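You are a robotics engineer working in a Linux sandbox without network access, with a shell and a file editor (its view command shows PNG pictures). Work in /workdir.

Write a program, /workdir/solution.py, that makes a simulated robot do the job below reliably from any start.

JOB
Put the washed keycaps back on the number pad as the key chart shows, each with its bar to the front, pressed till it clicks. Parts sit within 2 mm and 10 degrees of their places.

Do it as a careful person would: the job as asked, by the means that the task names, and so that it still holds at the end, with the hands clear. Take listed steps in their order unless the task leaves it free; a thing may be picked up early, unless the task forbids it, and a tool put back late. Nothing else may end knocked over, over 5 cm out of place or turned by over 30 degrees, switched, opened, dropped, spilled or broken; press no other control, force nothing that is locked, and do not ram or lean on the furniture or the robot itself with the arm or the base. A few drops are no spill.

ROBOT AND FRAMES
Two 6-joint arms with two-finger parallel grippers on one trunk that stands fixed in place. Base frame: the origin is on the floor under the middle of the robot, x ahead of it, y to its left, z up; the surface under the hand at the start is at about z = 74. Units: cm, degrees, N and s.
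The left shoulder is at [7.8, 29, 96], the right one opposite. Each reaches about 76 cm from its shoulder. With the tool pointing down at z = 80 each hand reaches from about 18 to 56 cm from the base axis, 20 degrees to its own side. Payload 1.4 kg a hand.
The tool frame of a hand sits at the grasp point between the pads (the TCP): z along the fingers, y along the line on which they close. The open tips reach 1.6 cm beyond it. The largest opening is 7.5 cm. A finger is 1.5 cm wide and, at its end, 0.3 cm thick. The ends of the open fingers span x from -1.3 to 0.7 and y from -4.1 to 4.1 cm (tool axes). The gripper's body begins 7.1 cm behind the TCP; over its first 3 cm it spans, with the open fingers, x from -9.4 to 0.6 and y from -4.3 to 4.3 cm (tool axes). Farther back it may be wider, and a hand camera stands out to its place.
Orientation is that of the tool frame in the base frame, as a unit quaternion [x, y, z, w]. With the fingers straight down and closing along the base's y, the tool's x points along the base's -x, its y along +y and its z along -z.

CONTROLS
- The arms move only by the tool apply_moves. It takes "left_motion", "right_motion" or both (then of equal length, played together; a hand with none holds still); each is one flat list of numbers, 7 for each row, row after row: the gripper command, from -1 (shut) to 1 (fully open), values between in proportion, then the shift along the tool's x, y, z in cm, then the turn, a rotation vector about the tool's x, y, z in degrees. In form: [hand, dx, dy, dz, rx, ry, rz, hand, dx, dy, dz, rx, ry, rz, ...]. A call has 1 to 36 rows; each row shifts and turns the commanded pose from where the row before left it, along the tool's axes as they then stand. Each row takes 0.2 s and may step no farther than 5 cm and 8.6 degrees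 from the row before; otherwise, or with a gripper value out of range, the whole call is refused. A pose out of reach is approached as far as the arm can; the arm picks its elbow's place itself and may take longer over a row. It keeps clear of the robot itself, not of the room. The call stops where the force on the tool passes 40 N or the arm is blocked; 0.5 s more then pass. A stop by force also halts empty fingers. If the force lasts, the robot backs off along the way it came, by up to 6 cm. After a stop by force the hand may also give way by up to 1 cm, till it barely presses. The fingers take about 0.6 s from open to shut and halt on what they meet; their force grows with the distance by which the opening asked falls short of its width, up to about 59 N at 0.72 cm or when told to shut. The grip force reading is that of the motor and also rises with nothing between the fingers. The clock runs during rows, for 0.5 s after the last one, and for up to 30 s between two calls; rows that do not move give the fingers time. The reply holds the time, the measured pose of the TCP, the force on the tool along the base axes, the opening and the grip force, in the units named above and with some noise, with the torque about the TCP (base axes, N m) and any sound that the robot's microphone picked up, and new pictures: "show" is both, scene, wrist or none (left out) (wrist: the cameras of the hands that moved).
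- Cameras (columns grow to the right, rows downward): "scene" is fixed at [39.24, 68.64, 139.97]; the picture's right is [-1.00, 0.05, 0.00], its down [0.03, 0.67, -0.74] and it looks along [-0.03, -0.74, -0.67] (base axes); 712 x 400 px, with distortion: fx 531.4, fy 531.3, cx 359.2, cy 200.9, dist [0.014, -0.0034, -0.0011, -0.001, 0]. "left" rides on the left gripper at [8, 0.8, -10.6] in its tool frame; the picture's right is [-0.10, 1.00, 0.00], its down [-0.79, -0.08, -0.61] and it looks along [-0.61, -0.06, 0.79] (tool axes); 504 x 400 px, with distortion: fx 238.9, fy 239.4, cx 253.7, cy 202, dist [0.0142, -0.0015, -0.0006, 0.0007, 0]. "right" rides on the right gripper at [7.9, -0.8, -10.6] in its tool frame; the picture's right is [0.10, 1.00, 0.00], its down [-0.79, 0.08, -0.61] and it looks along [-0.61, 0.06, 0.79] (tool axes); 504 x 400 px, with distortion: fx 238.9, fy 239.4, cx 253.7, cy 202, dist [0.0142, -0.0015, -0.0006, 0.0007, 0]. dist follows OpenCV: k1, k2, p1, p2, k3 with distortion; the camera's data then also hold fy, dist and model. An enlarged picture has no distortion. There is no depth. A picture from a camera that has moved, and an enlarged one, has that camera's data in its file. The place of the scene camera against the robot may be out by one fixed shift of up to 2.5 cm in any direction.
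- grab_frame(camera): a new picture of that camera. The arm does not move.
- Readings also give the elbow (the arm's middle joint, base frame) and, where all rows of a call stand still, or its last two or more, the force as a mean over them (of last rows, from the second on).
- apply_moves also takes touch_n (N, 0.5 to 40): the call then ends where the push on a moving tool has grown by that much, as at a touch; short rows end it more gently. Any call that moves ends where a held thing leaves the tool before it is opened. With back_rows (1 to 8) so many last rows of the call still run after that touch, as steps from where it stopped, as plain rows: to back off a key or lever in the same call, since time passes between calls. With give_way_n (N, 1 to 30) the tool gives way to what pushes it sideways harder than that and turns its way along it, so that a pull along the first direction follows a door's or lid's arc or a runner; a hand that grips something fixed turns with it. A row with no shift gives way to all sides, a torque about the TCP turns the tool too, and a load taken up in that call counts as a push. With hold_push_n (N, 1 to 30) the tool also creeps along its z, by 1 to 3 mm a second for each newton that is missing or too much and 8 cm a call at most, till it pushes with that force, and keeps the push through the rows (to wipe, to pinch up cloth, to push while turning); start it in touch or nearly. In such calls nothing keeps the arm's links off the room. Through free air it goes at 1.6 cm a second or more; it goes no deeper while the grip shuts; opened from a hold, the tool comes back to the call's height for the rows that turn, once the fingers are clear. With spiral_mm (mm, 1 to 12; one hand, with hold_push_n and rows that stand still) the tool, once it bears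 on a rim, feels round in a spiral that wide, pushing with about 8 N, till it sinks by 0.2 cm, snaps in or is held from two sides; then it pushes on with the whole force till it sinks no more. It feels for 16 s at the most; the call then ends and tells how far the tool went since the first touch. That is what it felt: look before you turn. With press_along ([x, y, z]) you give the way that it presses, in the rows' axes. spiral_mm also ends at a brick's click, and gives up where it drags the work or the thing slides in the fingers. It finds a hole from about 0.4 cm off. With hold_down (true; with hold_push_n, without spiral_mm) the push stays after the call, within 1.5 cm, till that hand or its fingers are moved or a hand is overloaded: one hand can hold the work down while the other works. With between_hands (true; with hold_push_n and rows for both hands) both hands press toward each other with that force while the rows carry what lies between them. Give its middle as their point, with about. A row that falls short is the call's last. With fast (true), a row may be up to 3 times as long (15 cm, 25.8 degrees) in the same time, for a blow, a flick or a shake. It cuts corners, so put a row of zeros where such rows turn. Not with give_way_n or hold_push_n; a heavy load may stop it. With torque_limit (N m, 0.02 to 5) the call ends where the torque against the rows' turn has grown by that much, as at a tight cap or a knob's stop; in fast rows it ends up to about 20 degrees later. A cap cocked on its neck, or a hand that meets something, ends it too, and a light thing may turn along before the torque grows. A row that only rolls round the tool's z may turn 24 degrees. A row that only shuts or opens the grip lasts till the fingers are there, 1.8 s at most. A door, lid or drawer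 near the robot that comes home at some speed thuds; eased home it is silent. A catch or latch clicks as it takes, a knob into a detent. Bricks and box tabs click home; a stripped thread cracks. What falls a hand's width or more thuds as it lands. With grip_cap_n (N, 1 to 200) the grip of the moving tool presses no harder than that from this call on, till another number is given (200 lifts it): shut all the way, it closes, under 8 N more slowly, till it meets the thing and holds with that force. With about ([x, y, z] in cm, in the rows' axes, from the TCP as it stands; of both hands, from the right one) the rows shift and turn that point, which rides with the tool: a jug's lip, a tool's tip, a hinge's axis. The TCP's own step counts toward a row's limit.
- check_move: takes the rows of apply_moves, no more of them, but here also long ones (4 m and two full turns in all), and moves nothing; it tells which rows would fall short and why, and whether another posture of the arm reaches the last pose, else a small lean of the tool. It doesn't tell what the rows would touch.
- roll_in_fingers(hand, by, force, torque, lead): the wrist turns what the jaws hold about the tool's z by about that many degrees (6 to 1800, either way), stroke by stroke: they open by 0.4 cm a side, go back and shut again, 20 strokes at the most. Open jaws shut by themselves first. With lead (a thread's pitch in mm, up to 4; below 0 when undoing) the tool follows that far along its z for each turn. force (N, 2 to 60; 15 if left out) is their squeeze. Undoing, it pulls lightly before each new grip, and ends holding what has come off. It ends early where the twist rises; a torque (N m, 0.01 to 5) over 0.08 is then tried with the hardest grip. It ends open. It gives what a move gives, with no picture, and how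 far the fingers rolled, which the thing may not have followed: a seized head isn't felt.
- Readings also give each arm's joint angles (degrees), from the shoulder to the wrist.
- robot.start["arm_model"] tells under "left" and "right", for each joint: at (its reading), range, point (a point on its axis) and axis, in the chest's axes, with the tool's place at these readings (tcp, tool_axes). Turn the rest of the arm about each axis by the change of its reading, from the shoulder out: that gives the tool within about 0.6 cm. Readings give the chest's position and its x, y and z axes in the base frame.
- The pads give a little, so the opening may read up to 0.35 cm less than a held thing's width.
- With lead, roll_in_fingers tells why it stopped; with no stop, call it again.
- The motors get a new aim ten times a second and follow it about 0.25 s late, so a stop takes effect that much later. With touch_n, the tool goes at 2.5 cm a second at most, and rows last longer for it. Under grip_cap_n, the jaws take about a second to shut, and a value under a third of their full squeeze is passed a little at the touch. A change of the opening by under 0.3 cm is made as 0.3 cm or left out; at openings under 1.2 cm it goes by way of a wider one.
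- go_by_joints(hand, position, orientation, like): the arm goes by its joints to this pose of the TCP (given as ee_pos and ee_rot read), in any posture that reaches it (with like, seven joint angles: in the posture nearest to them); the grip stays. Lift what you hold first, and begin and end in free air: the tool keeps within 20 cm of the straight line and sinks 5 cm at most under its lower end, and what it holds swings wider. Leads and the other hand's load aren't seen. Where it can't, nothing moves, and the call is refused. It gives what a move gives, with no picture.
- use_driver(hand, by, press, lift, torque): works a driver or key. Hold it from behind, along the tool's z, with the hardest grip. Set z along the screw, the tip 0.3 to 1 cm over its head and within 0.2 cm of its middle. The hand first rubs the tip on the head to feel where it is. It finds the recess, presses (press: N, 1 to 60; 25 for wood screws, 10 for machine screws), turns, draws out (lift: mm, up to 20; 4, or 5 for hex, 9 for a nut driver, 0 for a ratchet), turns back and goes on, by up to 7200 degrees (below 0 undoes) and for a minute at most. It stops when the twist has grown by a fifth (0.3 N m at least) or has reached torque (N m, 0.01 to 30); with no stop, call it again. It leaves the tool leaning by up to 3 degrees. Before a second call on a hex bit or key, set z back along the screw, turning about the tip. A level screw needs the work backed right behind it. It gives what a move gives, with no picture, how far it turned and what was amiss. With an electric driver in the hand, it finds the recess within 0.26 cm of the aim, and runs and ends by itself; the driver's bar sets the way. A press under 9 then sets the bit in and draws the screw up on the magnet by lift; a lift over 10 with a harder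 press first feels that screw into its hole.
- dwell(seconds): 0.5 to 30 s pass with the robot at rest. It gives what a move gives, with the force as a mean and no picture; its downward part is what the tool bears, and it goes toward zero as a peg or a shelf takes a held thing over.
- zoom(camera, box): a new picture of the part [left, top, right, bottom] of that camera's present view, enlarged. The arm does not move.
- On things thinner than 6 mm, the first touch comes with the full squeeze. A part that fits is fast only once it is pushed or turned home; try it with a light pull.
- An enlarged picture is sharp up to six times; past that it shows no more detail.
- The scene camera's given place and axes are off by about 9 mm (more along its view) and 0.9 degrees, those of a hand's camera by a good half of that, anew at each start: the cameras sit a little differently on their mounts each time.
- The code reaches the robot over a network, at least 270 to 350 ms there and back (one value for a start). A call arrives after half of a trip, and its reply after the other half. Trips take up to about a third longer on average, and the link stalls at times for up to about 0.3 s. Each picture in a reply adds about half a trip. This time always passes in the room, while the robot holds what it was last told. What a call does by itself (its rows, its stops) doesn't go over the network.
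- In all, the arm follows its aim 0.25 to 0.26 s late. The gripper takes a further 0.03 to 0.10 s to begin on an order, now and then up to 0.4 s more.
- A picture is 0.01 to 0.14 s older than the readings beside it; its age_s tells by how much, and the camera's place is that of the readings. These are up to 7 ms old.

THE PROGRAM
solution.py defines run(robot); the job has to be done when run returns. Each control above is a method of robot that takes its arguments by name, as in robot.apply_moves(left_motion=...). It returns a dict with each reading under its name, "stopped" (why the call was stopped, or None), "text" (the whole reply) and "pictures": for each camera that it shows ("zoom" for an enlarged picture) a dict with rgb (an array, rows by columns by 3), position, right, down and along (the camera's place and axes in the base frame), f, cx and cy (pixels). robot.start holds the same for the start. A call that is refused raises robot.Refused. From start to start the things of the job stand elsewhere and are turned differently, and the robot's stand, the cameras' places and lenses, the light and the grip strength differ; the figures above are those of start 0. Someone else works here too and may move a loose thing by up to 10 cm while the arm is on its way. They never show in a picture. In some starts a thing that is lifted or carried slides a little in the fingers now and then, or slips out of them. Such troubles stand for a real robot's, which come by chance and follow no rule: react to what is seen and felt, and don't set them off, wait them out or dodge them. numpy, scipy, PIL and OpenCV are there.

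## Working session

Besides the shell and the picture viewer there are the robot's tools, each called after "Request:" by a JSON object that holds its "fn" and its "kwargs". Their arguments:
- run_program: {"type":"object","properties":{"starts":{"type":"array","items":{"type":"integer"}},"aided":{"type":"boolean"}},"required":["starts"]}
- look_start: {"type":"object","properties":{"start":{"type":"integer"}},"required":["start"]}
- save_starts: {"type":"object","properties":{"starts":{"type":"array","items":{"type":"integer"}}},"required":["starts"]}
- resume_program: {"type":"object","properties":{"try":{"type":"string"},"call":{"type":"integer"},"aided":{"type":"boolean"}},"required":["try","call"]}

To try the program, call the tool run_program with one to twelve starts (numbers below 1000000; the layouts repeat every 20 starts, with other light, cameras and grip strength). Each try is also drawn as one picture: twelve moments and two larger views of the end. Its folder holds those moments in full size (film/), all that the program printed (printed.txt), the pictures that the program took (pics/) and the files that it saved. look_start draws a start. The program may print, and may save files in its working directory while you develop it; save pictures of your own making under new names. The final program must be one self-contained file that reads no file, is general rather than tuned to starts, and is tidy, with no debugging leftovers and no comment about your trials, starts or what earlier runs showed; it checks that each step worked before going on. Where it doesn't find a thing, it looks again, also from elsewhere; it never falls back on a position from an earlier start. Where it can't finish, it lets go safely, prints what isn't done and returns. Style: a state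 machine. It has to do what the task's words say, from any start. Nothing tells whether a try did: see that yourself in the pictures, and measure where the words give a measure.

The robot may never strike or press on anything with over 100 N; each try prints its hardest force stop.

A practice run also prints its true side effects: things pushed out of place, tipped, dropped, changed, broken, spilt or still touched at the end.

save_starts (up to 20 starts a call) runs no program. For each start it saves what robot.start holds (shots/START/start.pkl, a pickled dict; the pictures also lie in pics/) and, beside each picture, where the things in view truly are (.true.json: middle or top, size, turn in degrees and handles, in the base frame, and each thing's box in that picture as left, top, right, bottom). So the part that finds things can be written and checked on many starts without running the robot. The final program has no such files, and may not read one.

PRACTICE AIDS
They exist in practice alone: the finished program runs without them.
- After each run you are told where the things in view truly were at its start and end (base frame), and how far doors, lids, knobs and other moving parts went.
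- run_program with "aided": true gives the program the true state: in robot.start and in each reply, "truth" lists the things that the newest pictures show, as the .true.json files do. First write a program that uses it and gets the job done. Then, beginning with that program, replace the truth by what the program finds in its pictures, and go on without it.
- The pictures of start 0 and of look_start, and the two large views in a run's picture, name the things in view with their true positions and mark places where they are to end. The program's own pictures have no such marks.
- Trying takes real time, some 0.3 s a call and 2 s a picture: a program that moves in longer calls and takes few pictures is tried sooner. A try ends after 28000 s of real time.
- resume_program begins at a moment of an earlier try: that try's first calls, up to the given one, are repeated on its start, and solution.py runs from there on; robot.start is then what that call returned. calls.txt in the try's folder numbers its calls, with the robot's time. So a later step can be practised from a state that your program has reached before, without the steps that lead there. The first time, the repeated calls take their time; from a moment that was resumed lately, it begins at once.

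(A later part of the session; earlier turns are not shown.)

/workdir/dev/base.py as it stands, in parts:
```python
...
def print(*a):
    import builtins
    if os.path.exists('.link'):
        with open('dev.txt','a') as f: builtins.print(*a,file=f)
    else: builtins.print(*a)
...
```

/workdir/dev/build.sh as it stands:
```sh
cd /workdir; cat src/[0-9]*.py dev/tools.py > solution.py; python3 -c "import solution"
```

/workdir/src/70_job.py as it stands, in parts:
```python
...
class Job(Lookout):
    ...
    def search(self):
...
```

Request:
{"fn": "run_program", "kwargs": {"starts": [16,109], "aided": true}}

```text
start 16: the program ran to its end; ended at 201 s after 187 calls; force stops 0; side effects: none; picture: runs/037_start16/film.png
truly, at the start (base frame, cm): number pad middle [48.5, -5.0, 74.7], turned -90.0 degrees; lock keycap middle [37.6, -13.2, 74.5], turned -89.0 degrees; slash keycap middle [47.2, -32.0, 74.5], turned -111.0 degrees; star keycap middle [39.0, 6.2, 74.5], turned -85.0 degrees; minus keycap middle [41.1, 17.4, 74.5], turned -101.0 degrees; seven keycap middle [52.0, -17.3, 74.5], turned 98.0 degrees; eight keycap middle [59.3, 11.5, 74.5], turned -101.0 degrees; nine keycap middle [40.9, -25.4, 74.5], turned -109.0 degrees; plus keycap middle [33.5, 4.0, 74.5], turned -122.0 degrees; four keycap middle [64.2, -6.0, 74.5], turned -61.0 degrees; five keycap middle [56.8, -23.9, 74.5], turned -75.0 degrees; six keycap middle [44.5, -17.8, 74.5], turned -58.0 degrees; one keycap middle [57.0, -18.9, 74.5], turned -65.0 degrees; two keycap middle [36.1, -21.7, 74.5], turned -93.0 degrees; three keycap middle [53.2, 7.0, 74.5], turned -93.0 degrees; enter keycap middle [58.9, 1.1, 74.5], turned 43.0 degrees
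truly, at the end (base frame, cm): number pad middle [48.5, -5.0, 74.7], turned -90.0 degrees; lock keycap middle [37.6, -13.2, 74.5], turned -89.0 degrees; slash keycap middle [47.2, -32.0, 74.5], turned -111.0 degrees; star keycap middle [39.0, 6.2, 74.5], turned -85.0 degrees; minus keycap middle [41.1, 17.4, 74.5], turned -101.0 degrees; seven keycap middle [52.0, -17.3, 74.5], turned 98.0 degrees; eight keycap middle [59.3, 11.5, 74.5], turned -101.0 degrees; nine keycap middle [40.9, -25.4, 74.5], turned -109.0 degrees; plus keycap middle [33.5, 4.0, 74.5], turned -122.0 degrees; four keycap middle [64.2, -6.0, 74.5], turned -61.0 degrees; five keycap middle [56.8, -23.9, 74.5], turned -75.0 degrees; six keycap middle [44.5, -17.8, 74.5], turned -58.0 degrees; one keycap middle [57.0, -18.9, 74.5], turned -65.0 degrees; two keycap middle [36.1, -21.7, 74.5], turned -93.0 degrees; three keycap middle [53.2, 7.0, 74.5], turned -93.0 degrees; enter keycap middle [58.9, 1.1, 74.5], turned 43.0 degrees

start 109: the program ran to its end; ended at 165 s after 148 calls; force stops 0; side effects: none; picture: runs/037_start109/film.png
truly, at the start (base frame, cm): number pad middle [52.8, 4.1, 74.7], turned 5.0 degrees; lock keycap middle [66.8, -2.3, 74.5], turned -87.0 degrees; slash keycap middle [38.3, -17.7, 74.5], turned 52.0 degrees; star keycap middle [41.2, 8.8, 74.5], turned -131.0 degrees; minus keycap middle [39.8, 20.5, 74.5], turned -126.0 degrees; seven keycap middle [43.2, -1.4, 74.5], turned -91.0 degrees; eight keycap middle [47.9, 28.0, 74.5], turned -96.0 degrees; nine keycap middle [36.8, -6.8, 74.5], turned -106.0 degrees; plus keycap middle [36.1, 7.6, 74.5], turned -84.0 degrees; four keycap middle [54.3, 17.7, 74.5], turned -117.0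 degrees; five keycap middle [61.4, -14.4, 74.5], turned -101.0 degrees; six keycap middle [46.3, -14.8, 74.5], turned -12.0 degrees; one keycap middle [59.5, -6.1, 74.5], turned -139.0 degrees; two keycap middle [52.8, -7.4, 74.5], turned -106.0 degrees; three keycap middle [49.8, 31.9, 74.5], turned -136.0 degrees; enter keycap middle [48.0, 13.0, 74.5], turned -88.0 degrees
truly, at the end (base frame, cm): number pad middle [52.8, 4.1, 74.7], turned 5.0 degrees; lock keycap middle [66.8, -2.3, 74.5], turned -87.0 degrees; slash keycap middle [38.3, -17.7, 74.5], turned 52.0 degrees; star keycap middle [41.2, 8.8, 74.5], turned -131.0 degrees; minus keycap middle [39.8, 20.5, 74.5], turned -126.0 degrees; seven keycap middle [43.2, -1.4, 74.5], turned -91.0 degrees; eight keycap middle [47.9, 28.0, 74.5], turned -96.0 degrees; nine keycap middle [36.8, -6.8, 74.5], turned -106.0 degrees; plus keycap middle [36.1, 7.6, 74.5], turned -84.0 degrees; four keycap middle [54.3, 17.7, 74.5], turned -117.0 degrees; five keycap middle [61.4, -14.4, 74.5], turned -101.0 degrees; six keycap middle [46.3, -14.8, 74.5], turned -12.0 degrees; one keycap middle [59.5, -6.1, 74.5], turned -139.0 degrees; two keycap middle [52.8, -7.4, 74.5], turned -106.0 degrees; three keycap middle [49.8, 31.9, 74.5], turned -136.0 degrees; enter keycap middle [48.0, 13.0, 74.5], turned -88.0 degrees
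```

```bash
cd /workdir; for s in 16 109; do grep -E "MISSING|RESULT|sweep|LOST" runs/037_start$s/dev.txt | awk '/sweep/{n++; if($(NF-3)+0>0.72 || $5+0>0.72) print; next} {print, "tiles", n}' | cut -c1-130; done
```

```text
awk: cmd. line:1: /sweep/{n++; if($(NF-3)+0>0.72 || $5+0>0.72) print; next} {print, "tiles", n}
awk: cmd. line:1:                                                                 ^ syntax error
awk: cmd. line:1: /sweep/{n++; if($(NF-3)+0>0.72 || $5+0>0.72) print; next} {print, "tiles", n}
awk: cmd. line:1:                                                                 ^ syntax error
```

```bash
cd /workdir; python3 - <<'E'
import re
for s in (16,109):
    L=[]
    for l in open(f'runs/037_start{s}/dev.txt'):
        if l.startswith('  sweep'):L.append(float(re.search(r'\] (\S+)',l)[1]))
        if l.startswith(('MISSING','RESULT','END')):print(l.strip(),L);L=[]
E
```

```text
MISSING ['two'] []
RESULT two None [ 35.98 -21.66  74.  ] [0.93]
RESULT dot [55.28 13.87 74.  ] [54.42 13.49 74.  ] [0.67, 0.64, 0.66, 0.65, 0.68, 0.0, 0.63, 0.63, 0.62, 0.7, 0.68, 0.69, 0.65, 0.62, 0.7, 0.94]
RESULT minus [41.39 17.67 74.  ] [41.37 17.39 74.  ] [0.49, 0.46, 0.51, 0.46, 0.6, 0.0, 0.53, 0.54, 0.44, 0.47, 0.43, 0.73, 0.59, 0.72, 0.98]
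RESULT enter [59.13  0.45 74.  ] [59.05  0.69 74.  ] [0.46, 0.58, 0.51, 0.51, 0.5, 0.0, 0.45, 0.41, 0.4, 0.49, 0.42, 0.72, 0.46, 0.44, 0.57, 0.46, 0.0, 0.57, 0.42, 0.88]
RESULT nine [ 40.67 -25.63  74.  ] [ 40.75 -25.49  74.  ] [0.62, 0.89]
RESULT zero [ 65.5  -27.83  74.  ] [ 65.42 -27.69  74.  ] [0.54, 0.46, 0.58, 0.58, 0.53, 0.0, 0.59, 0.61, 0.58, 0.65, 0.92]
RESULT lock [ 37.55 -13.36  74.  ] [ 37.38 -13.2   74.  ] [0.92]
END 187 170 []
MISSING [] []
RESULT dot [38.74 14.4  74.  ] [38.98 14.52 74.  ] [0.63, 0.63, 0.67, 0.66, 0.66, 0.66, 0.65, 0.56, 0.65, 0.68, 0.68, 0.54, 0.92]
RESULT minus [39.59 20.44 74.  ] [39.9 20.5 74. ] [0.46, 0.55, 0.76, 0.45, 0.42, 0.35, 0.42, 0.51, 0.44, 0.44, 0.66, 0.4, 0.95]
RESULT enter [48.11 13.21 74.  ] [48.39 12.98 74.  ] [0.52, 0.53, 0.41, 0.54, 0.54, 0.38, 0.46, 0.42, 0.48, 0.74, 0.48, 0.4, 0.67, 0.64, 0.57, 0.87]
RESULT nine [36.73 -6.99 74.  ] [36.99 -6.97 74.  ] [0.94]
RESULT zero [ 50.66 -24.42  74.  ] [ 50.72 -24.57  74.  ] [0.5, 0.47, 0.48, 0.4, 0.94]
RESULT lock [67.24 -2.25 74.  ] [67.42 -2.95 74.  ] [0.47, 0.5, 0.59, 0.41, 0.45, 0.39, 0.47, 0.45, 0.4, 0.47, 0.63, 0.92]
END 148 132 []
```

```bash
cd /workdir; bash dev/build.sh
```

```text
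(no output)
```

Request:
{"fn": "run_program", "kwargs": {"starts": [429,517,607,708,810,911]}}

```text
start 429: the program ran to its end; ended at 704 s after 351 calls; force stops 0; side effects: none; picture: runs/038_start429/film.png
truly, at the start (base frame, cm): number pad middle [52.8, 4.1, 74.7], turned 5.0 degrees; lock keycap middle [66.8, -2.3, 74.5], turned -87.0 degrees; slash keycap middle [38.3, -17.7, 74.5], turned 52.0 degrees; star keycap middle [41.2, 8.8, 74.5], turned -131.0 degrees; minus keycap middle [39.8, 20.5, 74.5], turned -126.0 degrees; seven keycap middle [43.2, -1.4, 74.5], turned -91.0 degrees; eight keycap middle [47.9, 28.0, 74.5], turned -96.0 degrees; nine keycap middle [36.8, -6.8, 74.5], turned -106.0 degrees; plus keycap middle [36.1, 7.6, 74.5], turned -84.0 degrees; four keycap middle [54.3, 17.7, 74.5], turned -117.0 degrees; five keycap middle [61.4, -14.4, 74.5], turned -101.0 degrees; six keycap middle [46.3, -14.8, 74.5], turned -12.0 degrees; one keycap middle [59.5, -6.1, 74.5], turned -139.0 degrees; two keycap middle [52.8, -7.4, 74.5], turned -106.0 degrees; three keycap middle [49.8, 31.9, 74.5], turned -136.0 degrees; enter keycap middle [48.0, 13.0, 74.5], turned -88.0 degrees
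truly, at the end (base frame, cm): number pad middle [53.3, 4.5, 74.7], turned 7.0 degrees; lock keycap middle [50.0, 7.9, 76.3], turned 8.0 degrees; slash keycap middle [51.9, 8.1, 76.3], turned 7.0 degrees; star keycap middle [53.8, 8.4, 76.3], turned 7.0 degrees; minus keycap middle [55.7, 8.6, 76.3], turned 7.0 degrees; seven keycap middle [50.2, 6.0, 76.3], turned 7.0 degrees; eight keycap middle [52.1, 6.2, 76.3], turned 6.0 degrees; nine keycap middle [54.0, 6.5, 76.3], turned 7.0 degrees; plus keycap middle [56.0, 5.7, 76.3], turned 6.0 degrees; four keycap middle [50.4, 4.1, 76.3], turned 6.0 degrees; five keycap middle [52.3, 4.4, 76.3], turned 6.0 degrees; six keycap middle [54.2, 4.6, 76.3], turned 7.0 degrees; one keycap middle [50.7, 2.2, 76.3], turned 7.0 degrees; two keycap middle [52.6, 2.5, 76.3], turned 7.0 degrees; three keycap middle [54.5, 2.7, 76.3], turned 6.0 degrees; enter keycap middle [56.5, 2.0, 76.3], turned 7.0 degrees
The cap "three" slipped out of the fingers.
All caps have clicked home and were seen in their places.

start 517: the program ran to its end; ended at 852 s after 403 calls; force stops 0; side effects: none; picture: runs/038_start517/film.png
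truly, at the start (base frame, cm): number pad middle [54.0, 16.0, 74.7], turned -60.0 degrees; lock keycap middle [54.3, 3.1, 74.5], turned -93.0 degrees; slash keycap middle [42.5, 1.0, 74.5], turned -48.0 degrees; star keycap middle [55.3, 28.4, 74.5], turned -130.0 degrees; minus keycap middle [58.7, 43.5, 74.5], turned -71.0 degrees; seven keycap middle [48.6, 2.6, 74.5], turned -110.0 degrees; eight keycap middle [69.3, 29.1, 74.5], turned -106.0 degrees; nine keycap middle [36.4, 4.5, 74.5], turned 115.0 degrees; plus keycap middle [40.9, 26.5, 74.5], turned -105.0 degrees; four keycap middle [60.2, 29.1, 74.5], turned -93.0 degrees; five keycap middle [67.0, 7.0, 74.5], turned -98.0 degrees; six keycap middle [42.2, 6.2, 74.5], turned -84.0 degrees; one keycap middle [47.6, -1.3, 74.5], turned -120.0 degrees; two keycap middle [61.2, 0.0, 74.5], turned -130.0 degrees; three keycap middle [64.2, 40.1, 74.5], turned -50.0 degrees; enter keycap middle [49.6, 27.8, 74.5], turned -19.0 degrees
truly, at the end (base frame, cm): number pad middle [54.4, 15.6, 74.7], turned -61.0 degrees; lock keycap middle [56.3, 19.9, 76.3], turned -60.0 degrees; slash keycap middle [57.3, 18.3, 76.3], turned -61.0 degrees; star keycap middle [58.2, 16.6, 76.3], turned -61.0 degrees; minus keycap middle [59.1, 14.9, 76.3], turned -60.0 degrees; seven keycap middle [54.7, 19.0, 76.3], turned -60.0 degrees; eight keycap middle [55.6, 17.3, 76.3], turned -61.0 degrees; nine keycap middle [56.5, 15.7, 76.3], turned -62.0 degrees; plus keycap middle [56.6, 13.5, 76.3], turned -61.0 degrees; four keycap middle [53.0, 18.1, 76.3], turned -60.0 degrees; five keycap middle [53.9, 16.4, 76.3], turned -61.0 degrees; six keycap middle [54.9, 14.7, 76.3], turned -61.0 degrees; one keycap middle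 [51.3, 17.1, 76.3], turned -62.0 degrees; two keycap middle [52.3, 15.5, 76.3], turned -62.0 degrees; three keycap middle [53.2, 13.8, 76.3], turned -61.0 degrees; enter keycap middle [53.3, 11.7, 76.3], turned -61.0 degrees
The cap "enter" slipped out of the fingers.
All caps have clicked home and were seen in their places.

start 607: the program ran to its end; ended at 752 s after 363 calls; force stops 0; side effects: none; picture: runs/038_start607/film.png
truly, at the start (base frame, cm): number pad middle [50.3, 4.2, 74.7], turned 173.0 degrees; lock keycap middle [49.9, -6.6, 74.5], turned -71.0 degrees; slash keycap middle [32.4, -9.5, 74.5], turned -104.0 degrees; star keycap middle [60.8, 5.4, 74.5], turned 107.0 degrees; minus keycap middle [52.2, 20.9, 74.5], turned -104.0 degrees; seven keycap middle [37.2, -7.1, 74.5], turned -142.0 degrees; eight keycap middle [58.2, 13.2, 74.5], turned -115.0 degrees; nine keycap middle [35.9, -3.1, 74.5], turned -99.0 degrees; plus keycap middle [38.5, 7.1, 74.5], turned -118.0 degrees; four keycap middle [58.5, 17.5, 74.5], turned -99.0 degrees; five keycap middle [54.3, -10.8, 74.5], turned -88.0 degrees; six keycap middle [58.2, -11.7, 74.5], turned -85.0 degrees; one keycap middle [61.5, -2.1, 74.5], turned -108.0 degrees; two keycap middle [39.2, -16.4, 74.5], turned -137.0 degrees; three keycap middle [59.9, 22.7, 74.5], turned -105.0 degrees; enter keycap middle [39.9, 13.2, 74.5], turned -102.0 degrees
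truly, at the end (base frame, cm): number pad middle [50.7, 4.3, 74.7], turned 172.0 degrees; lock keycap middle [52.9, 0.2, 76.3], turned 172.0 degrees; slash keycap middle [51.1, 0.4, 76.3], turned 172.0 degrees; star keycap middle [49.2, 0.7, 76.3], turned 172.0 degrees; minus keycap middle [47.3, 1.0, 76.3], turned 171.0 degrees; seven keycap middle [53.2, 2.0, 76.3], turned 171.0 degrees; eight keycap middle [51.3, 2.3, 76.3], turned 169.0 degrees; nine keycap middle [49.4, 2.6, 76.3], turned 172.0 degrees; plus keycap middle [47.7, 3.8, 76.3], turned 172.0 degrees; four keycap middle [53.5, 3.9, 76.3], turned 172.0 degrees; five keycap middle [51.6, 4.2, 76.3], turned 172.0 degrees; six keycap middle [49.7, 4.5, 76.3], turned 169.0 degrees; one keycap middle [53.8, 5.8, 76.3], turned 171.0 degrees; two keycap middle [51.9, 6.1, 76.3], turned 172.0 degrees; three keycap middle [50.0, 6.4, 76.3], turned 172.0 degrees; enter keycap middle [48.2, 7.6, 76.3], turned 171.0 degrees
All caps have clicked home and were seen in their places.

start 708: the program ran to its end; ended at 618 s after 316 calls; force stops 0; side effects: none; picture: runs/038_start708/film.png
truly, at the start (base frame, cm): number pad middle [48.5, 0.0, 74.7], turned -90.0 degrees; lock keycap middle [61.7, -2.3, 74.5], turned -87.0 degrees; slash keycap middle [33.7, -12.9, 74.5], turned -19.0 degrees; star keycap middle [39.8, -1.8, 74.5], turned -95.0 degrees; minus keycap middle [31.8, 15.1, 74.5], turned -79.0 degrees; seven keycap middle [32.6, -4.3, 74.5], turned -93.0 degrees; eight keycap middle [44.3, 12.2, 74.5], turned -79.0 degrees; nine keycap middle [45.4, -18.4, 74.5], turned 171.0 degrees; plus keycap middle [36.5, 4.6, 74.5], turned -78.0 degrees; four keycap middle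 [51.3, 10.6, 74.5], turned -109.0 degrees; five keycap middle [58.7, -5.8, 74.5], turned -100.0 degrees; six keycap middle [60.9, -14.2, 74.5], turned -71.0 degrees; one keycap middle [51.8, -17.1, 74.5], turned -34.0 degrees; two keycap middle [47.8, -22.6, 74.5], turned -84.0 degrees; three keycap middle [50.6, 15.0, 74.5], turned -56.0 degrees; enter keycap middle [51.0, 19.9, 74.5], turned 30.0 degrees
truly, at the end (base frame, cm): number pad middle [48.2, 0.1, 74.7], turned -88.0 degrees; lock keycap middle [51.9, 3.1, 76.3], turned -88.0 degrees; slash keycap middle [52.0, 1.2, 76.3], turned -89.0 degrees; star keycap middle [52.1, -0.7, 76.3], turned -88.0 degrees; minus keycap middle [52.1, -2.6, 76.3], turned -87.0 degrees; seven keycap middle [50.0, 3.0, 76.3], turned -87.0 degrees; eight keycap middle [50.1, 1.1, 76.3], turned -88.0 degrees; nine keycap middle [50.1, -0.8, 76.3], turned -88.0 degrees; plus keycap middle [49.3, -2.7, 76.3], turned -88.0 degrees; four keycap middle [48.1, 3.0, 76.3], turned -88.0 degrees; five keycap middle [48.2, 1.1, 76.3], turned -88.0 degrees; six keycap middle [48.2, -0.8, 76.3], turned -88.0 degrees; one keycap middle [46.2, 2.9, 76.3], turned -88.0 degrees; two keycap middle [46.3, 1.0, 76.3], turned -89.0 degrees; three keycap middle [46.3, -0.9, 76.3], turned -89.0 degrees; enter keycap middle [45.5, -2.9, 76.3], turned -88.0 degrees
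All caps have clicked home and were seen in their places.

start 810: the program ran to its end; ended at 659 s after 336 calls; force stops 0; side effects: none; picture: runs/038_start810/film.png
truly, at the start (base frame, cm): number pad middle [48.5, 5.0, 74.7], turned -90.0 degrees; lock keycap middle [46.1, -6.3, 74.5], turned -64.0 degrees; slash keycap middle [42.6, -23.7, 74.5], turned -82.0 degrees; star keycap middle [50.4, 14.6, 74.5], turned -88.0 degrees; minus keycap middle [36.4, 28.4, 74.5], turned -21.0 degrees; seven keycap middle [42.2, -8.7, 74.5], turned 110.0 degrees; eight keycap middle [49.1, 20.5, 74.5], turned -173.0 degrees; nine keycap middle [30.8, -2.1, 74.5], turned -61.0 degrees; plus keycap middle [35.6, 4.3, 74.5], turned -86.0 degrees; four keycap middle [58.3, 20.9, 74.5], turned -76.0 degrees; five keycap middle [53.3, -15.9, 74.5], turned -65.0 degrees; six keycap middle [47.0, -12.5, 74.5], turned -85.0 degrees; one keycap middle [51.9, -11.0, 74.5], turned -118.0 degrees; two keycap middle [49.5, -18.4, 74.5], turned -97.0 degrees; three keycap middle [57.7, 27.7, 74.5], turned 47.0 degrees; enter keycap middle [49.1, 27.4, 74.5], turned -76.0 degrees
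truly, at the end (base frame, cm): number pad middle [48.6, 5.1, 74.7], turned -93.0 degrees; lock keycap middle [52.6, 7.8, 76.3], turned -93.0 degrees; slash keycap middle [52.5, 5.9, 76.3], turned -94.0 degrees; star keycap middle [52.4, 4.0, 76.3], turned -93.0 degrees; minus keycap middle [52.2, 2.1, 76.3], turned -93.0 degrees; seven keycap middle [50.7, 7.9, 76.3], turned -94.0 degrees; eight keycap middle [50.6, 6.0, 76.3], turned -94.0 degrees; nine keycap middle [50.5, 4.1, 76.3], turned -94.0 degrees; plus keycap middle [49.4, 2.2, 76.3], turned -93.0 degrees; four keycap middle [48.8, 8.0, 76.3], turned -94.0 degrees; five keycap middle [48.7, 6.1, 76.3], turned -93.0 degrees; six keycap middle [48.6, 4.2, 76.3], turned -93.0 degrees; one keycap middle [46.9, 8.1, 76.3], turned -94.0 degrees; two keycap middle [46.8, 6.2, 76.3], turned -93.0 degrees; three keycap middle [46.7, 4.3, 76.3], turned -94.0 degrees; enter keycap middle [45.6, 2.5, 76.3], turned -94.0 degrees
All caps have clicked home and were seen in their places.

start 911: the program ran to its end; ended at 720 s after 359 calls; force stops 0; side effects: none; picture: runs/038_start911/film.png
truly, at the start (base frame, cm): number pad middle [53.5, 15.0, 74.7], turned -90.0 degrees; lock keycap middle [55.2, 4.0, 74.5], turned -58.0 degrees; slash keycap middle [50.2, -5.5, 74.5], turned -55.0 degrees; star keycap middle [52.6, 26.6, 74.5], turned -98.0 degrees; minus keycap middle [57.0, 31.8, 74.5], turned -79.0 degrees; seven keycap middle [49.6, 2.7, 74.5], turned 6.0 degrees; eight keycap middle [65.3, 22.1, 74.5], turned -113.0 degrees; nine keycap middle [40.5, 2.2, 74.5], turned 60.0 degrees; plus keycap middle [43.4, 15.9, 74.5], turned -91.0 degrees; four keycap middle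 [63.3, 27.6, 74.5], turned -96.0 degrees; five keycap middle [59.1, -6.1, 74.5], turned -109.0 degrees; six keycap middle [45.6, 4.3, 74.5], turned -83.0 degrees; one keycap middle [56.5, -0.8, 74.5], turned -167.0 degrees; two keycap middle [63.5, -0.4, 74.5], turned -134.0 degrees; three keycap middle [63.5, 40.0, 74.5], turned 31.0 degrees; enter keycap middle [54.2, 36.1, 74.5], turned -71.0 degrees
truly, at the end (base frame, cm): number pad middle [54.1, 14.9, 74.7], turned -92.0 degrees; lock keycap middle [58.0, 17.6, 76.3], turned -93.0 degrees; slash keycap middle [57.9, 15.7, 76.3], turned -93.0 degrees; star keycap middle [57.8, 13.8, 76.3], turned -93.0 degrees; minus keycap middle [57.8, 11.9, 76.3], turned -92.0 degrees; seven keycap middle [56.1, 17.7, 76.3], turned -93.0 degrees; eight keycap middle [56.0, 15.8, 76.3], turned -93.0 degrees; nine keycap middle [55.9, 13.9, 76.3], turned -91.0 degrees; plus keycap middle [54.9, 12.0, 76.3], turned -92.0 degrees; four keycap middle [54.2, 17.8, 76.3], turned -92.0 degrees; five keycap middle [54.1, 15.9, 76.3], turned -92.0 degrees; six keycap middle [54.0, 14.0, 76.3], turned -93.0 degrees; one keycap middle [52.3, 17.9, 76.3], turned -92.0 degrees; two keycap middle [52.2, 16.0, 76.3], turned -92.0 degrees; three keycap middle [52.1, 14.1, 76.3], turned -93.0 degrees; enter keycap middle [51.1, 12.2, 76.3], turned -93.0 degrees
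All caps have clicked home and were seen in their places.
```

```bash
cd /workdir; python3 dev/summ.py -q 038
```

```text
== 038_start429
57 star l20 g h0.10 I(0.14,0.34,1.85) I(-0.06,-0.26,1.83) I(-0.10,-0.20,1.78) I(-0.13,-0.20,1.77) I(-0.03,-0.02,1.61) P22
76 slash l30 g g h0.09 I(0.03,0.33,1.84) I(-0.15,-0.16,1.72) I(-0.18,-0.18,1.75) I(-0.02,-0.04,1.60) P22
95 lock r45R g g g g(0.02,-0.62)
190 five r30 g g h-0.03 heldshare0.37 heldshare0.37 <PUT_ASIDE@201>
229 three l-5R g LEFT !Dropped [50.54 31.45 74.53] <LOST@236> S S
239 three l-5R g LEFT !Missed 0.05
329 zero r30 g g h-0.04 I(-0.08,0.38,2.50) I(0.04,0.02,1.63) P26 END 351 577
== 038_start517
95 lock l20 g h-0.12 I(-0.15,0.32,1.81) I(0.16,-0.25,1.83) I(-0.00,0.07,1.63) P22
110 nine l15 g h0.00 <PUT_ASIDE@119>
213 four l15 f52 !Replan 5 [ 2.05 -1.64  0.01]
233 three l30 f55 !Replan 3 [ 2.41 -1.13 -0.  ]
287 enter l10 f90 !Replan 5 [ 2.01 -0.37 -0.  ]
289 enter l10 g g LEFT !Dropped [51.94 24.28 79.85] <LOST@298> S f104 S
302 enter l-25R179[54.0,25.5,75.1] f93 g g !Missed 4.0
308 enter l-25R180[54.1,25.8,75.1] f92 g g g g(0.20,0.48)
318 enter r-25R102[35.8,-7.0,75.8] pad0.0 f92 !Replan 78 [ 1.35 -0.49 -1.47]
322 enter r-25R180[37.7,-7.5,75.1] f94 g
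329 enter r-25R102[35.8,-7.0,74.9] f93 !Replan 2 [-1.05 -1.12 -0.22]
331 enter r-25R103[34.8,-8.1,74.9] f94 g
338 dot l5 g g g g(0.09,-0.07) h0.06 I(0.03,0.01,1.62) P26
357 zero r30R <LOST@361> S f56 S
389 enter l10 g h-0.08 I(0.05,-0.01,1.60) P26 END 403 727
== 038_start607
59 star l30 !Replan 2 [ 0.9   1.49 -0.02]
61 star l30 g !Missed 0.0
67 star l30 !Replan 24 [ 0.96  0.22 -0.  ]
69 star l30 <LOST@71> S S
74 star l30 g g g g(0.17,0.02) h-0.04 I(0.11,0.04,1.68) P22
106 lock r30 f69 !Replan 3 [ 1.02  2.21 -0.  ]
108 lock r30 g h-0.11 I(0.07,-0.31,1.81) I(-0.22,0.42,1.81) I(-0.09,0.02,1.57) P22
123 nine l10 g g g g(0.14,-0.09) h0.10 I(-0.22,-0.29,1.84) I(0.00,0.00,1.60) P22
144 eight l20 f60 !Replan 4 [-0.34  2.49 -0.03]
179 six r30 <LOST@183> S f33 f24 f51 f50 f28 S
212 four l25 <LOST@216> S S
219 four l20 <LOST@221> S f22 f22 f55 f37 f24 f18 f57 S
229 four l25 g g g g(0.10,-0.15) g(0.09,-0.11) h-0.13 I(0.03,-0.01,1.62) P22
248 three l20 <LOST@250> S S
264 two l25 !Replan 3 [0.83 1.4  0.02]
277 one r45R f18 <LOST@281> S S
307 enter l5 !Replan 2 [-0.85  1.24  0.02]
322 dot l5 !Replan 1 [-0.93  1.24 -0.02]
347 zero l5 g h-0.12 I(0.01,0.04,1.59) P22 END 363 642
== 038_start708
127 eight l20 g g h0.04 I(0.00,0.07,1.63) blk P32!NOCLICK
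146 eight PUSH k k P22
162 plus r15 g h-0.09 <PUT_ASIDE@173>
298 zero r15 g h0.02 I(-0.19,-0.17,1.93) I(0.06,0.02,1.65) P22 END 316 516
== 038_start810
66 star l20 !Replan 3 [ 0.81 -1.27 -0.06]
79 slash r30 g g g g(0.16,-0.12) h0.13 I(0.05,0.06,1.62) P26
100 lock l20 f71 !Replan 4 [-1.18 -1.83 -0.  ]
130 eight l15 f57 !Replan 5 [ 0.99 -2.34 -0.02]
145 seven r30 <LOST@149> S f21 f53 f18 S
160 seven r30 g g h-0.11 <PUT_ASIDE@171>
275 enter l10 f83 !Replan 3 [ 1.89 -1.59 -0.03]
279 enter l10 POOR cap fit 0.5945945945945946 f92 !Replan 0 [-0.06 -0.04  0.01]
299 dot l0 g g g g(0.24,-0.05) h0.05 I(0.01,-0.05,1.61) blk P32
318 zero r20 g h-0.03 I(0.02,0.04,1.60) P26 END 336 575
== 038_start911
41 minus l25 g g g g(0.16,-0.20) g(0.25,-0.03) h0.03 I(0.15,-0.10,1.69) P17
74 slash l30 g h-0.17 I(-0.16,0.36,1.87) I(0.06,-0.00,1.60) P22 !Rock !Rock
91 lock l30 g g g g(0.28,-0.25) g(0.30,-0.26) g(0.09,-0.07) h0.05 I(0.01,-0.01,1.61) P22
112 nine l0 g h-0.16 I(-0.33,0.15,1.84) I(0.51,-0.11,1.86) I(0.03,0.02,1.61) P22
183 five l5 g g g g(0.29,0.02) h-0.03 I(0.04,-0.02,1.61) P26
250 one l30 g g g !Regrip 1.59 g(0.03,0.32) g(0.21,-0.59) g(0.19,-0.09) !Missed 0.0
268 one l30 g g h0.21 <PUT_ASIDE@277>
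305 dot l5 f58 !Replan 2 [-0.04  0.52 -0.13]
307 dot l0R f58 g
335 zero l5 g g g !Regrip 1.55 g(0.24,0.05) h-0.04 I(0.04,-0.01,1.61) P26 END 359 595
```

View /workdir/runs/038_start607/film.png

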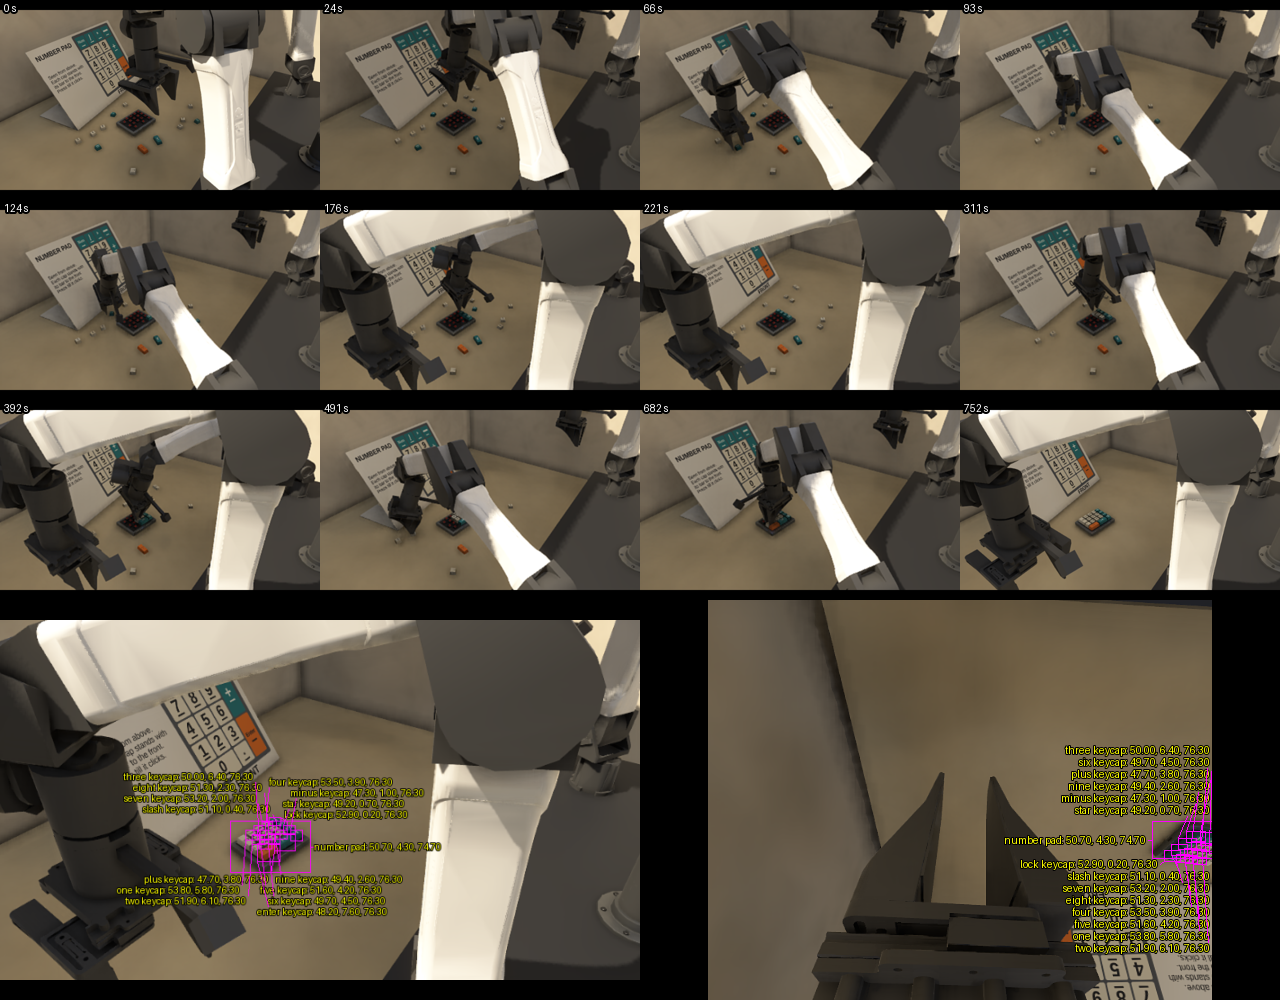

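```bash
cd /workdir; awk '/^59 APPROACH/,/^8[0-9] CARRY/' runs/038_start607/dev.txt | cut -c1-150 | head -75; echo; awk '/^250 APPROACH/,/^279 /' runs/038_start911/dev.txt | cut -c1-150 | head -70
```

```text
59 APPROACH star 78
  plan left tilt 30  0 [59.87  4.4  74.  ]
  read star 0.89 one 0.7
    cap star [60.76  5.89 73.98] 107 miss [0.03 1.24 0.61]
  !Replan 2 [ 0.9   1.49 -0.02]
61 CHOOSE star 80
  seating cost 66.3
61 APPROACH star 80
  plan left tilt 30  0 [60.76  5.89 74.  ]
  read star 0.98 plus 0.7
    cap star [60.68  6.15 73.98] 108 miss [0.04 0.63 0.63]
63 GRASP star 82
    landed [-0.02 -0.07  0.06  0.15  0.04 -0.02] [-1  1  1 -1 -1 -1] [-0.07  0.02  0.  ]
  follow 1.0
    cap star [60.53  5.89 73.97] 107 miss [0.05 1.45 0.66]
  at grasp [ 0.13  0.35 -0.02]
  shut 0.0
  !Missed 0.0
66 RELEASE star 86
67 CHOOSE star 86
  seating cost 64.6
67 APPROACH star 87
  plan left tilt 30  0 [60.53  5.89 74.  ]
  read star 0.91 plus 0.67
    cap star [61.49  6.11 74.  ] 131 miss [-0.02  0.93  1.28]
  !Replan 24 [ 0.96  0.22 -0.  ]
69 CHOOSE star 89
  seating cost 54.1
69 APPROACH star 89
  plan left tilt 30  0 [61.49  6.11 74.  ]
  read eight 0.66 nine 0.66
  fallen 3 (array([57.99,  8.14, 75.25]), 84)
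71 LOST star 93
71 SEARCH star 93
  read star 0.94 dot 0.68
    cap star [61.14  6.09 74.01] 131 miss [-0.32 -0.69  1.14]
74 SEARCH star 97
74 CHOOSE star 97
  seating cost 61.0
74 APPROACH star 98
  plan left tilt 30  0 [61.14  6.09 74.  ]
  read star 0.95 dot 0.7
    cap star [61.01  6.31 73.96] 131 miss [0.31 0.38 0.64]
76 GRASP star 101
    landed [-0.02  0.04  0.04 -0.1  -0.1   0.01] [-1  1  1 -1 -1 -1] [-0.02 -0.06 -0.05]
  follow 1.0
    cap star [60.91  6.12 73.99] 130 miss [-0.    1.03  1.14]
  at grasp [ 0.06  0.25 -0.2 ]
    landed [ 0.14 -0.22 -0.05 -0.04 -0.27  0.11] [-1  1  1 -1 -1 -1] [0.14 0.01 0.27]
  follow 1.0
    cap star [60.85  6.15 73.97] 130 miss [0.05 0.86 0.95]
  at grasp [0.23 0.05 0.23]
    landed [ 0.06  0.18 -0.34  0.2   0.08 -0.04] [-1  1  1 -1 -1 -1] [ 0.07  0.07 -0.01]
  follow 1.0
    cap star [60.82  6.14 74.01] 130 miss [-0.02  0.88  0.94]
  at grasp [ 0.07  0.13 -0.15]
    landed [-0.04  0.08 -0.29  0.14  0.09  0.04] [-1  1  1 -1 -1 -1] [ 0.05 -0.03  0.06]
  follow 1.0
    cap star [60.8   6.26 73.99] 130 miss [0.02 0.7  0.86]
  at grasp [ 0.08 -0.15  0.02]
  shut 1.48
85 CARRY star 112

250 APPROACH one 412
  plan left tilt 30  0 [56.7  -1.25 74.  ]
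  read one 0.97 three 0.74
    cap one [56.94 -1.84 73.99] -169 miss [0.03 0.9  0.54]
252 GRASP one 414
    landed [-0.01 -0.25  0.04  0.04  0.03  0.1 ] [-1  1  1 -1 -1 -1] [ 0.05 -0.02  0.22]
  follow 1.0
    cap one [57.08 -1.75 74.01] -169 miss [-0.03  0.65  0.57]
  at grasp [ 0.04 -0.09  0.22]
    landed [-0.03  0.17 -0.02 -0.07  0.07 -0.21] [-1  1  1 -1 -1 -1] [-0.04  0.   -0.16]
  follow 1.0
    cap one [57.12 -1.67 74.  ] -168 miss [-0.02  0.42  0.52]
  at grasp [ 0.04 -0.06 -0.16]
    landed [-0.08 -0.06 -0.1   0.13  0.13 -0.21] [-1  1  1 -1 -1 -1] [-0.03 -0.05  0.1 ]
  follow 1.0
    cap one [57.04 -1.72 74.  ] -169 miss [-0.    0.41  0.59]
  at grasp [ 0.14 -0.04  0.06]
  shut 1.59
  !Regrip 1.59
260 GRASP one 423
    landed [-0.03 -0.51  0.09  0.08  0.04 -0.02] [-1  1  1 -1 -1 -1] [ 0.08 -0.07  0.45]
  follow 1.0
    cap one [57.17 -1.79 74.01] -163 miss [-0.03  1.22  0.39]
  at grasp [-0.03  0.01  0.32]
    landed [ 0.02  0.6  -0.12 -0.35  0.09  0.17] [-1  1  1 -1 -1 -1] [ 0.02  0.06 -0.5 ]
  follow 1.0
    cap one [57.13 -1.82 74.  ] -163 miss [-0.01  0.21  0.54]
  at grasp [ 0.14  0.15 -0.59]
    landed [ 0.11 -0.34  0.82  0.05  0.05  0.02] [-1  1  1 -1 -1 -1] [-0.2   0.25 -0.13]
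  follow 1.0
    cap one [57.17 -1.72 73.98] -163 miss [0.03 0.43 0.55]
  at grasp [-0.17  0.09 -0.09]
  shut 0.0
  !Missed 0.0
267 RELEASE one 430
268 CHOOSE one 431
  seating cost 70.5
268 APPROACH one 431
  plan left tilt 30  0 [57.17 -1.72 74.  ]
  read one 0.95 three 0.75
    cap one [57.72 -2.86 73.99] -145 miss [0.02 0.79 0.64]
270 GRASP one 433
    landed [-0.07 -0.19  0.59  0.09 -0.08  0.05] [-1  1  1 -1 -1 -1] [-0.28  0.05 -0.16]
  follow 1.0
    cap one [57.77 -2.79 74.02] -145 miss [-0.05 -0.08  0.62]
  at grasp [-0.24  0.06 -0.22]
    landed [-0.   -0.2  -0.03  0.3  -0.11  0.16] [-1  1  1 -1 -1 -1] [-0.05  0.    0.18]
  follow 0.99
    cap one [57.83 -2.69 74.  ] -145 miss [-0.01 -0.17  0.71]
  at grasp [0.01 0.06 0.15]
  shut 1.52
275 CARRY one 439
  grip 0.72 [0.   0.28] 83
276 INSERT one 442
  held [-0.02 -0.25  0.21  1.03  2.42 -0.59] 0.98 1.52
  pad 0.98
    pad miss [-0.11 -0.43  0.13 -0.77  0.3  -0.47] offset [-1.94 -0.12 -0.15 -1.09  3.09 -3.07]
  grip 0.47 [-0.01  0.55] 82
277 PUT_ASIDE one 443
  regrasp cost 6.0
278 CARRY one 444
279 SET_DOWN one 447
```

```bash
cd /workdir; sed -n 1,62p runs/038_start607/dev.txt | cut -c1-150; grep "pad miss" runs/038_start607/dev.txt | sed -n '3~6p' | cut -c1-130
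```

```text
0 CALIBRATE None 0
mount left [ 0.28 -0.   -0.21  0.29  0.41 -0.17] 1.0
mount right [ 0.21  0.33 -0.41  0.23  0.49 -0.08] 1.0
6 FIND_PAD None 5
  spot_pad [51.79  2.95 75.4 ] 172 0.96
    PAD MOVED [  -1.79    2.05   -1.2     8.62    0.95 -171.87]
    pad miss [ 0.    0.   -1.2  -0.23  5.76  0.  ] offset [ 0.95  2.3  -3.26  5.45 -3.32 -0.36]
  read minus 0.98 lock 0.84
    cap minus [51.53 20.09 74.01] -105 miss [-0.02 -0.08  0.69]
  read star 0.98 plus 0.7
    cap star [59.87  4.4  74.01] 106 miss [-0.03 -0.    0.34]
  read lock 0.97 minus 0.81
    cap lock [48.73 -7.43 74.01] -72 miss [-0.04  0.24  0.65]
  read three 0.95 eight 0.85
    cap three [59.16 21.74 74.01] -106 miss [-0.03 -0.11  0.14]
  read five 0.92 six 0.86
    cap five [ 53.04 -11.77  74.  ] -88 miss [ 0.   -0.27  0.23]
  read six 0.95 nine 0.9
    cap six [ 56.92 -12.69  74.01] -86 miss [-0.02 -0.1   0.28]
  read one 0.94 three 0.73
    cap one [60.4  -3.11 73.98] -109 miss [ 0.04 -0.1   0.19]
  read four 0.94 eight 0.67
    cap four [57.66 16.49 74.01] -100 miss [-0.02 -0.06  0.18]
  read zero 0.8 dot 0.79
  spot_pad [50.32  3.14 73.77] 170 0.98
    pad miss [-1.02  0.17  0.43 -0.32 -1.06  2.16] offset [ 1.05 -1.4   1.95 -1.14 -0.67 -0.83]
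  read eight 0.94 six 0.89
    cap eight [58.24 12.34 73.94] -117 miss [ 0.14 -0.13  0.06]
  read dot 0.65 eight 0.53
  read zero 0.93 nine 0.84
    cap zero [ 58.41 -21.5   73.97] -18 miss [ 0.12 -0.5   0.5 ]
29 SEARCH None 41
  read slash 0.96 plus 0.69
    cap slash [ 31.82 -10.03  73.99] -105 miss [ 0.01  1.3  -0.74]
  read two 0.95 three 0.82
    cap two [ 38.57 -17.07  74.08] -138 miss [-0.18  1.14 -0.18]
  read plus 0.95 star 0.68
    cap plus [38.17  6.74 73.93] -119 miss [ 0.3   0.16 -0.38]
  read enter 0.9 dot 0.8
    cap enter [39.63 12.9  73.97] -102 miss [ 0.08  0.05 -0.46]
  read seven 0.94 two 0.73
    cap seven [36.79 -7.41 74.09] -142 miss [-0.15  0.04  0.43]
  read nine 0.94 six 0.91
    cap nine [35.49 -3.47 74.03] -99 miss [-0.05 -0.49 -0.19]
37 SEARCH None 47
  read eight 0.66 zero 0.64
40 SEARCH None 49
  read dot 0.95 seven 0.58
    cap dot [36.16 21.43 74.09] -58 miss [-0.24 -0.07  0.03]
45 SEARCH None 54
45 CHOOSE None 54
  seating cost 13.4
45 APPROACH minus 55
  plan left tilt 10  0 [51.53 20.09 74.  ]
  read minus 0.97 lock 0.83
    cap minus [51.55 21.24 73.88] -103 miss [0.49 0.44 0.63]
47 GRASP minus 57
    landed [ 0.05 -0.13  0.32  0.26  0.09 -0.38] [-1  1  1 -1 -1 -1] [-0.27  0.1  -0.05]
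  follow 1.0
    cap minus [51.41 21.19 73.96] -103 miss [0.08 0.69 0.73]
  at grasp [-0.19  0.19 -0.13]
    landed [ 0.   -0.01  0.1   0.03 -0.08 -0.12] [-1  1  1 -1 -1 -1] [-0.08 -0.02 -0.04]
    pad miss [ 0.44  0.2  -0.12  0.99 -0.72  0.14] offset [ 2.16  1.82 -2.51  4.96 -2.56 -0.72]
    pad miss [-0.11 -0.24 -0.17  0.31  0.54 -0.11] offset [ 1.6  -0.98  1.55 -2.5   0.21 -3.86]
    pad miss [ 0.14  0.19  0.02  0.21 -0.23  0.28] offset [ 3.03  1.36 -1.83  4.7  -2.15 -1.16]
    pad miss [-0.02  0.03  0.12  0.2  -0.5   0.31] offset [ 3.14  1.17 -1.37  4.55 -2.38 -1.03]
    pad miss [ 0.15  0.08  0.23  0.15 -0.2   0.36] offset [ 3.25  1.16 -1.41  4.91 -3.23 -0.8 ]
    pad miss [ 0.18  0.23  0.13 -0.14  0.11  0.14] offset [ 2.91  0.54 -0.3   4.39 -2.98 -0.67]
    pad miss [ 0.02  0.25  0.11 -0.66 -0.06  0.64] offset [ 2.89  0.24  0.32  3.44 -3.45 -0.37]
```

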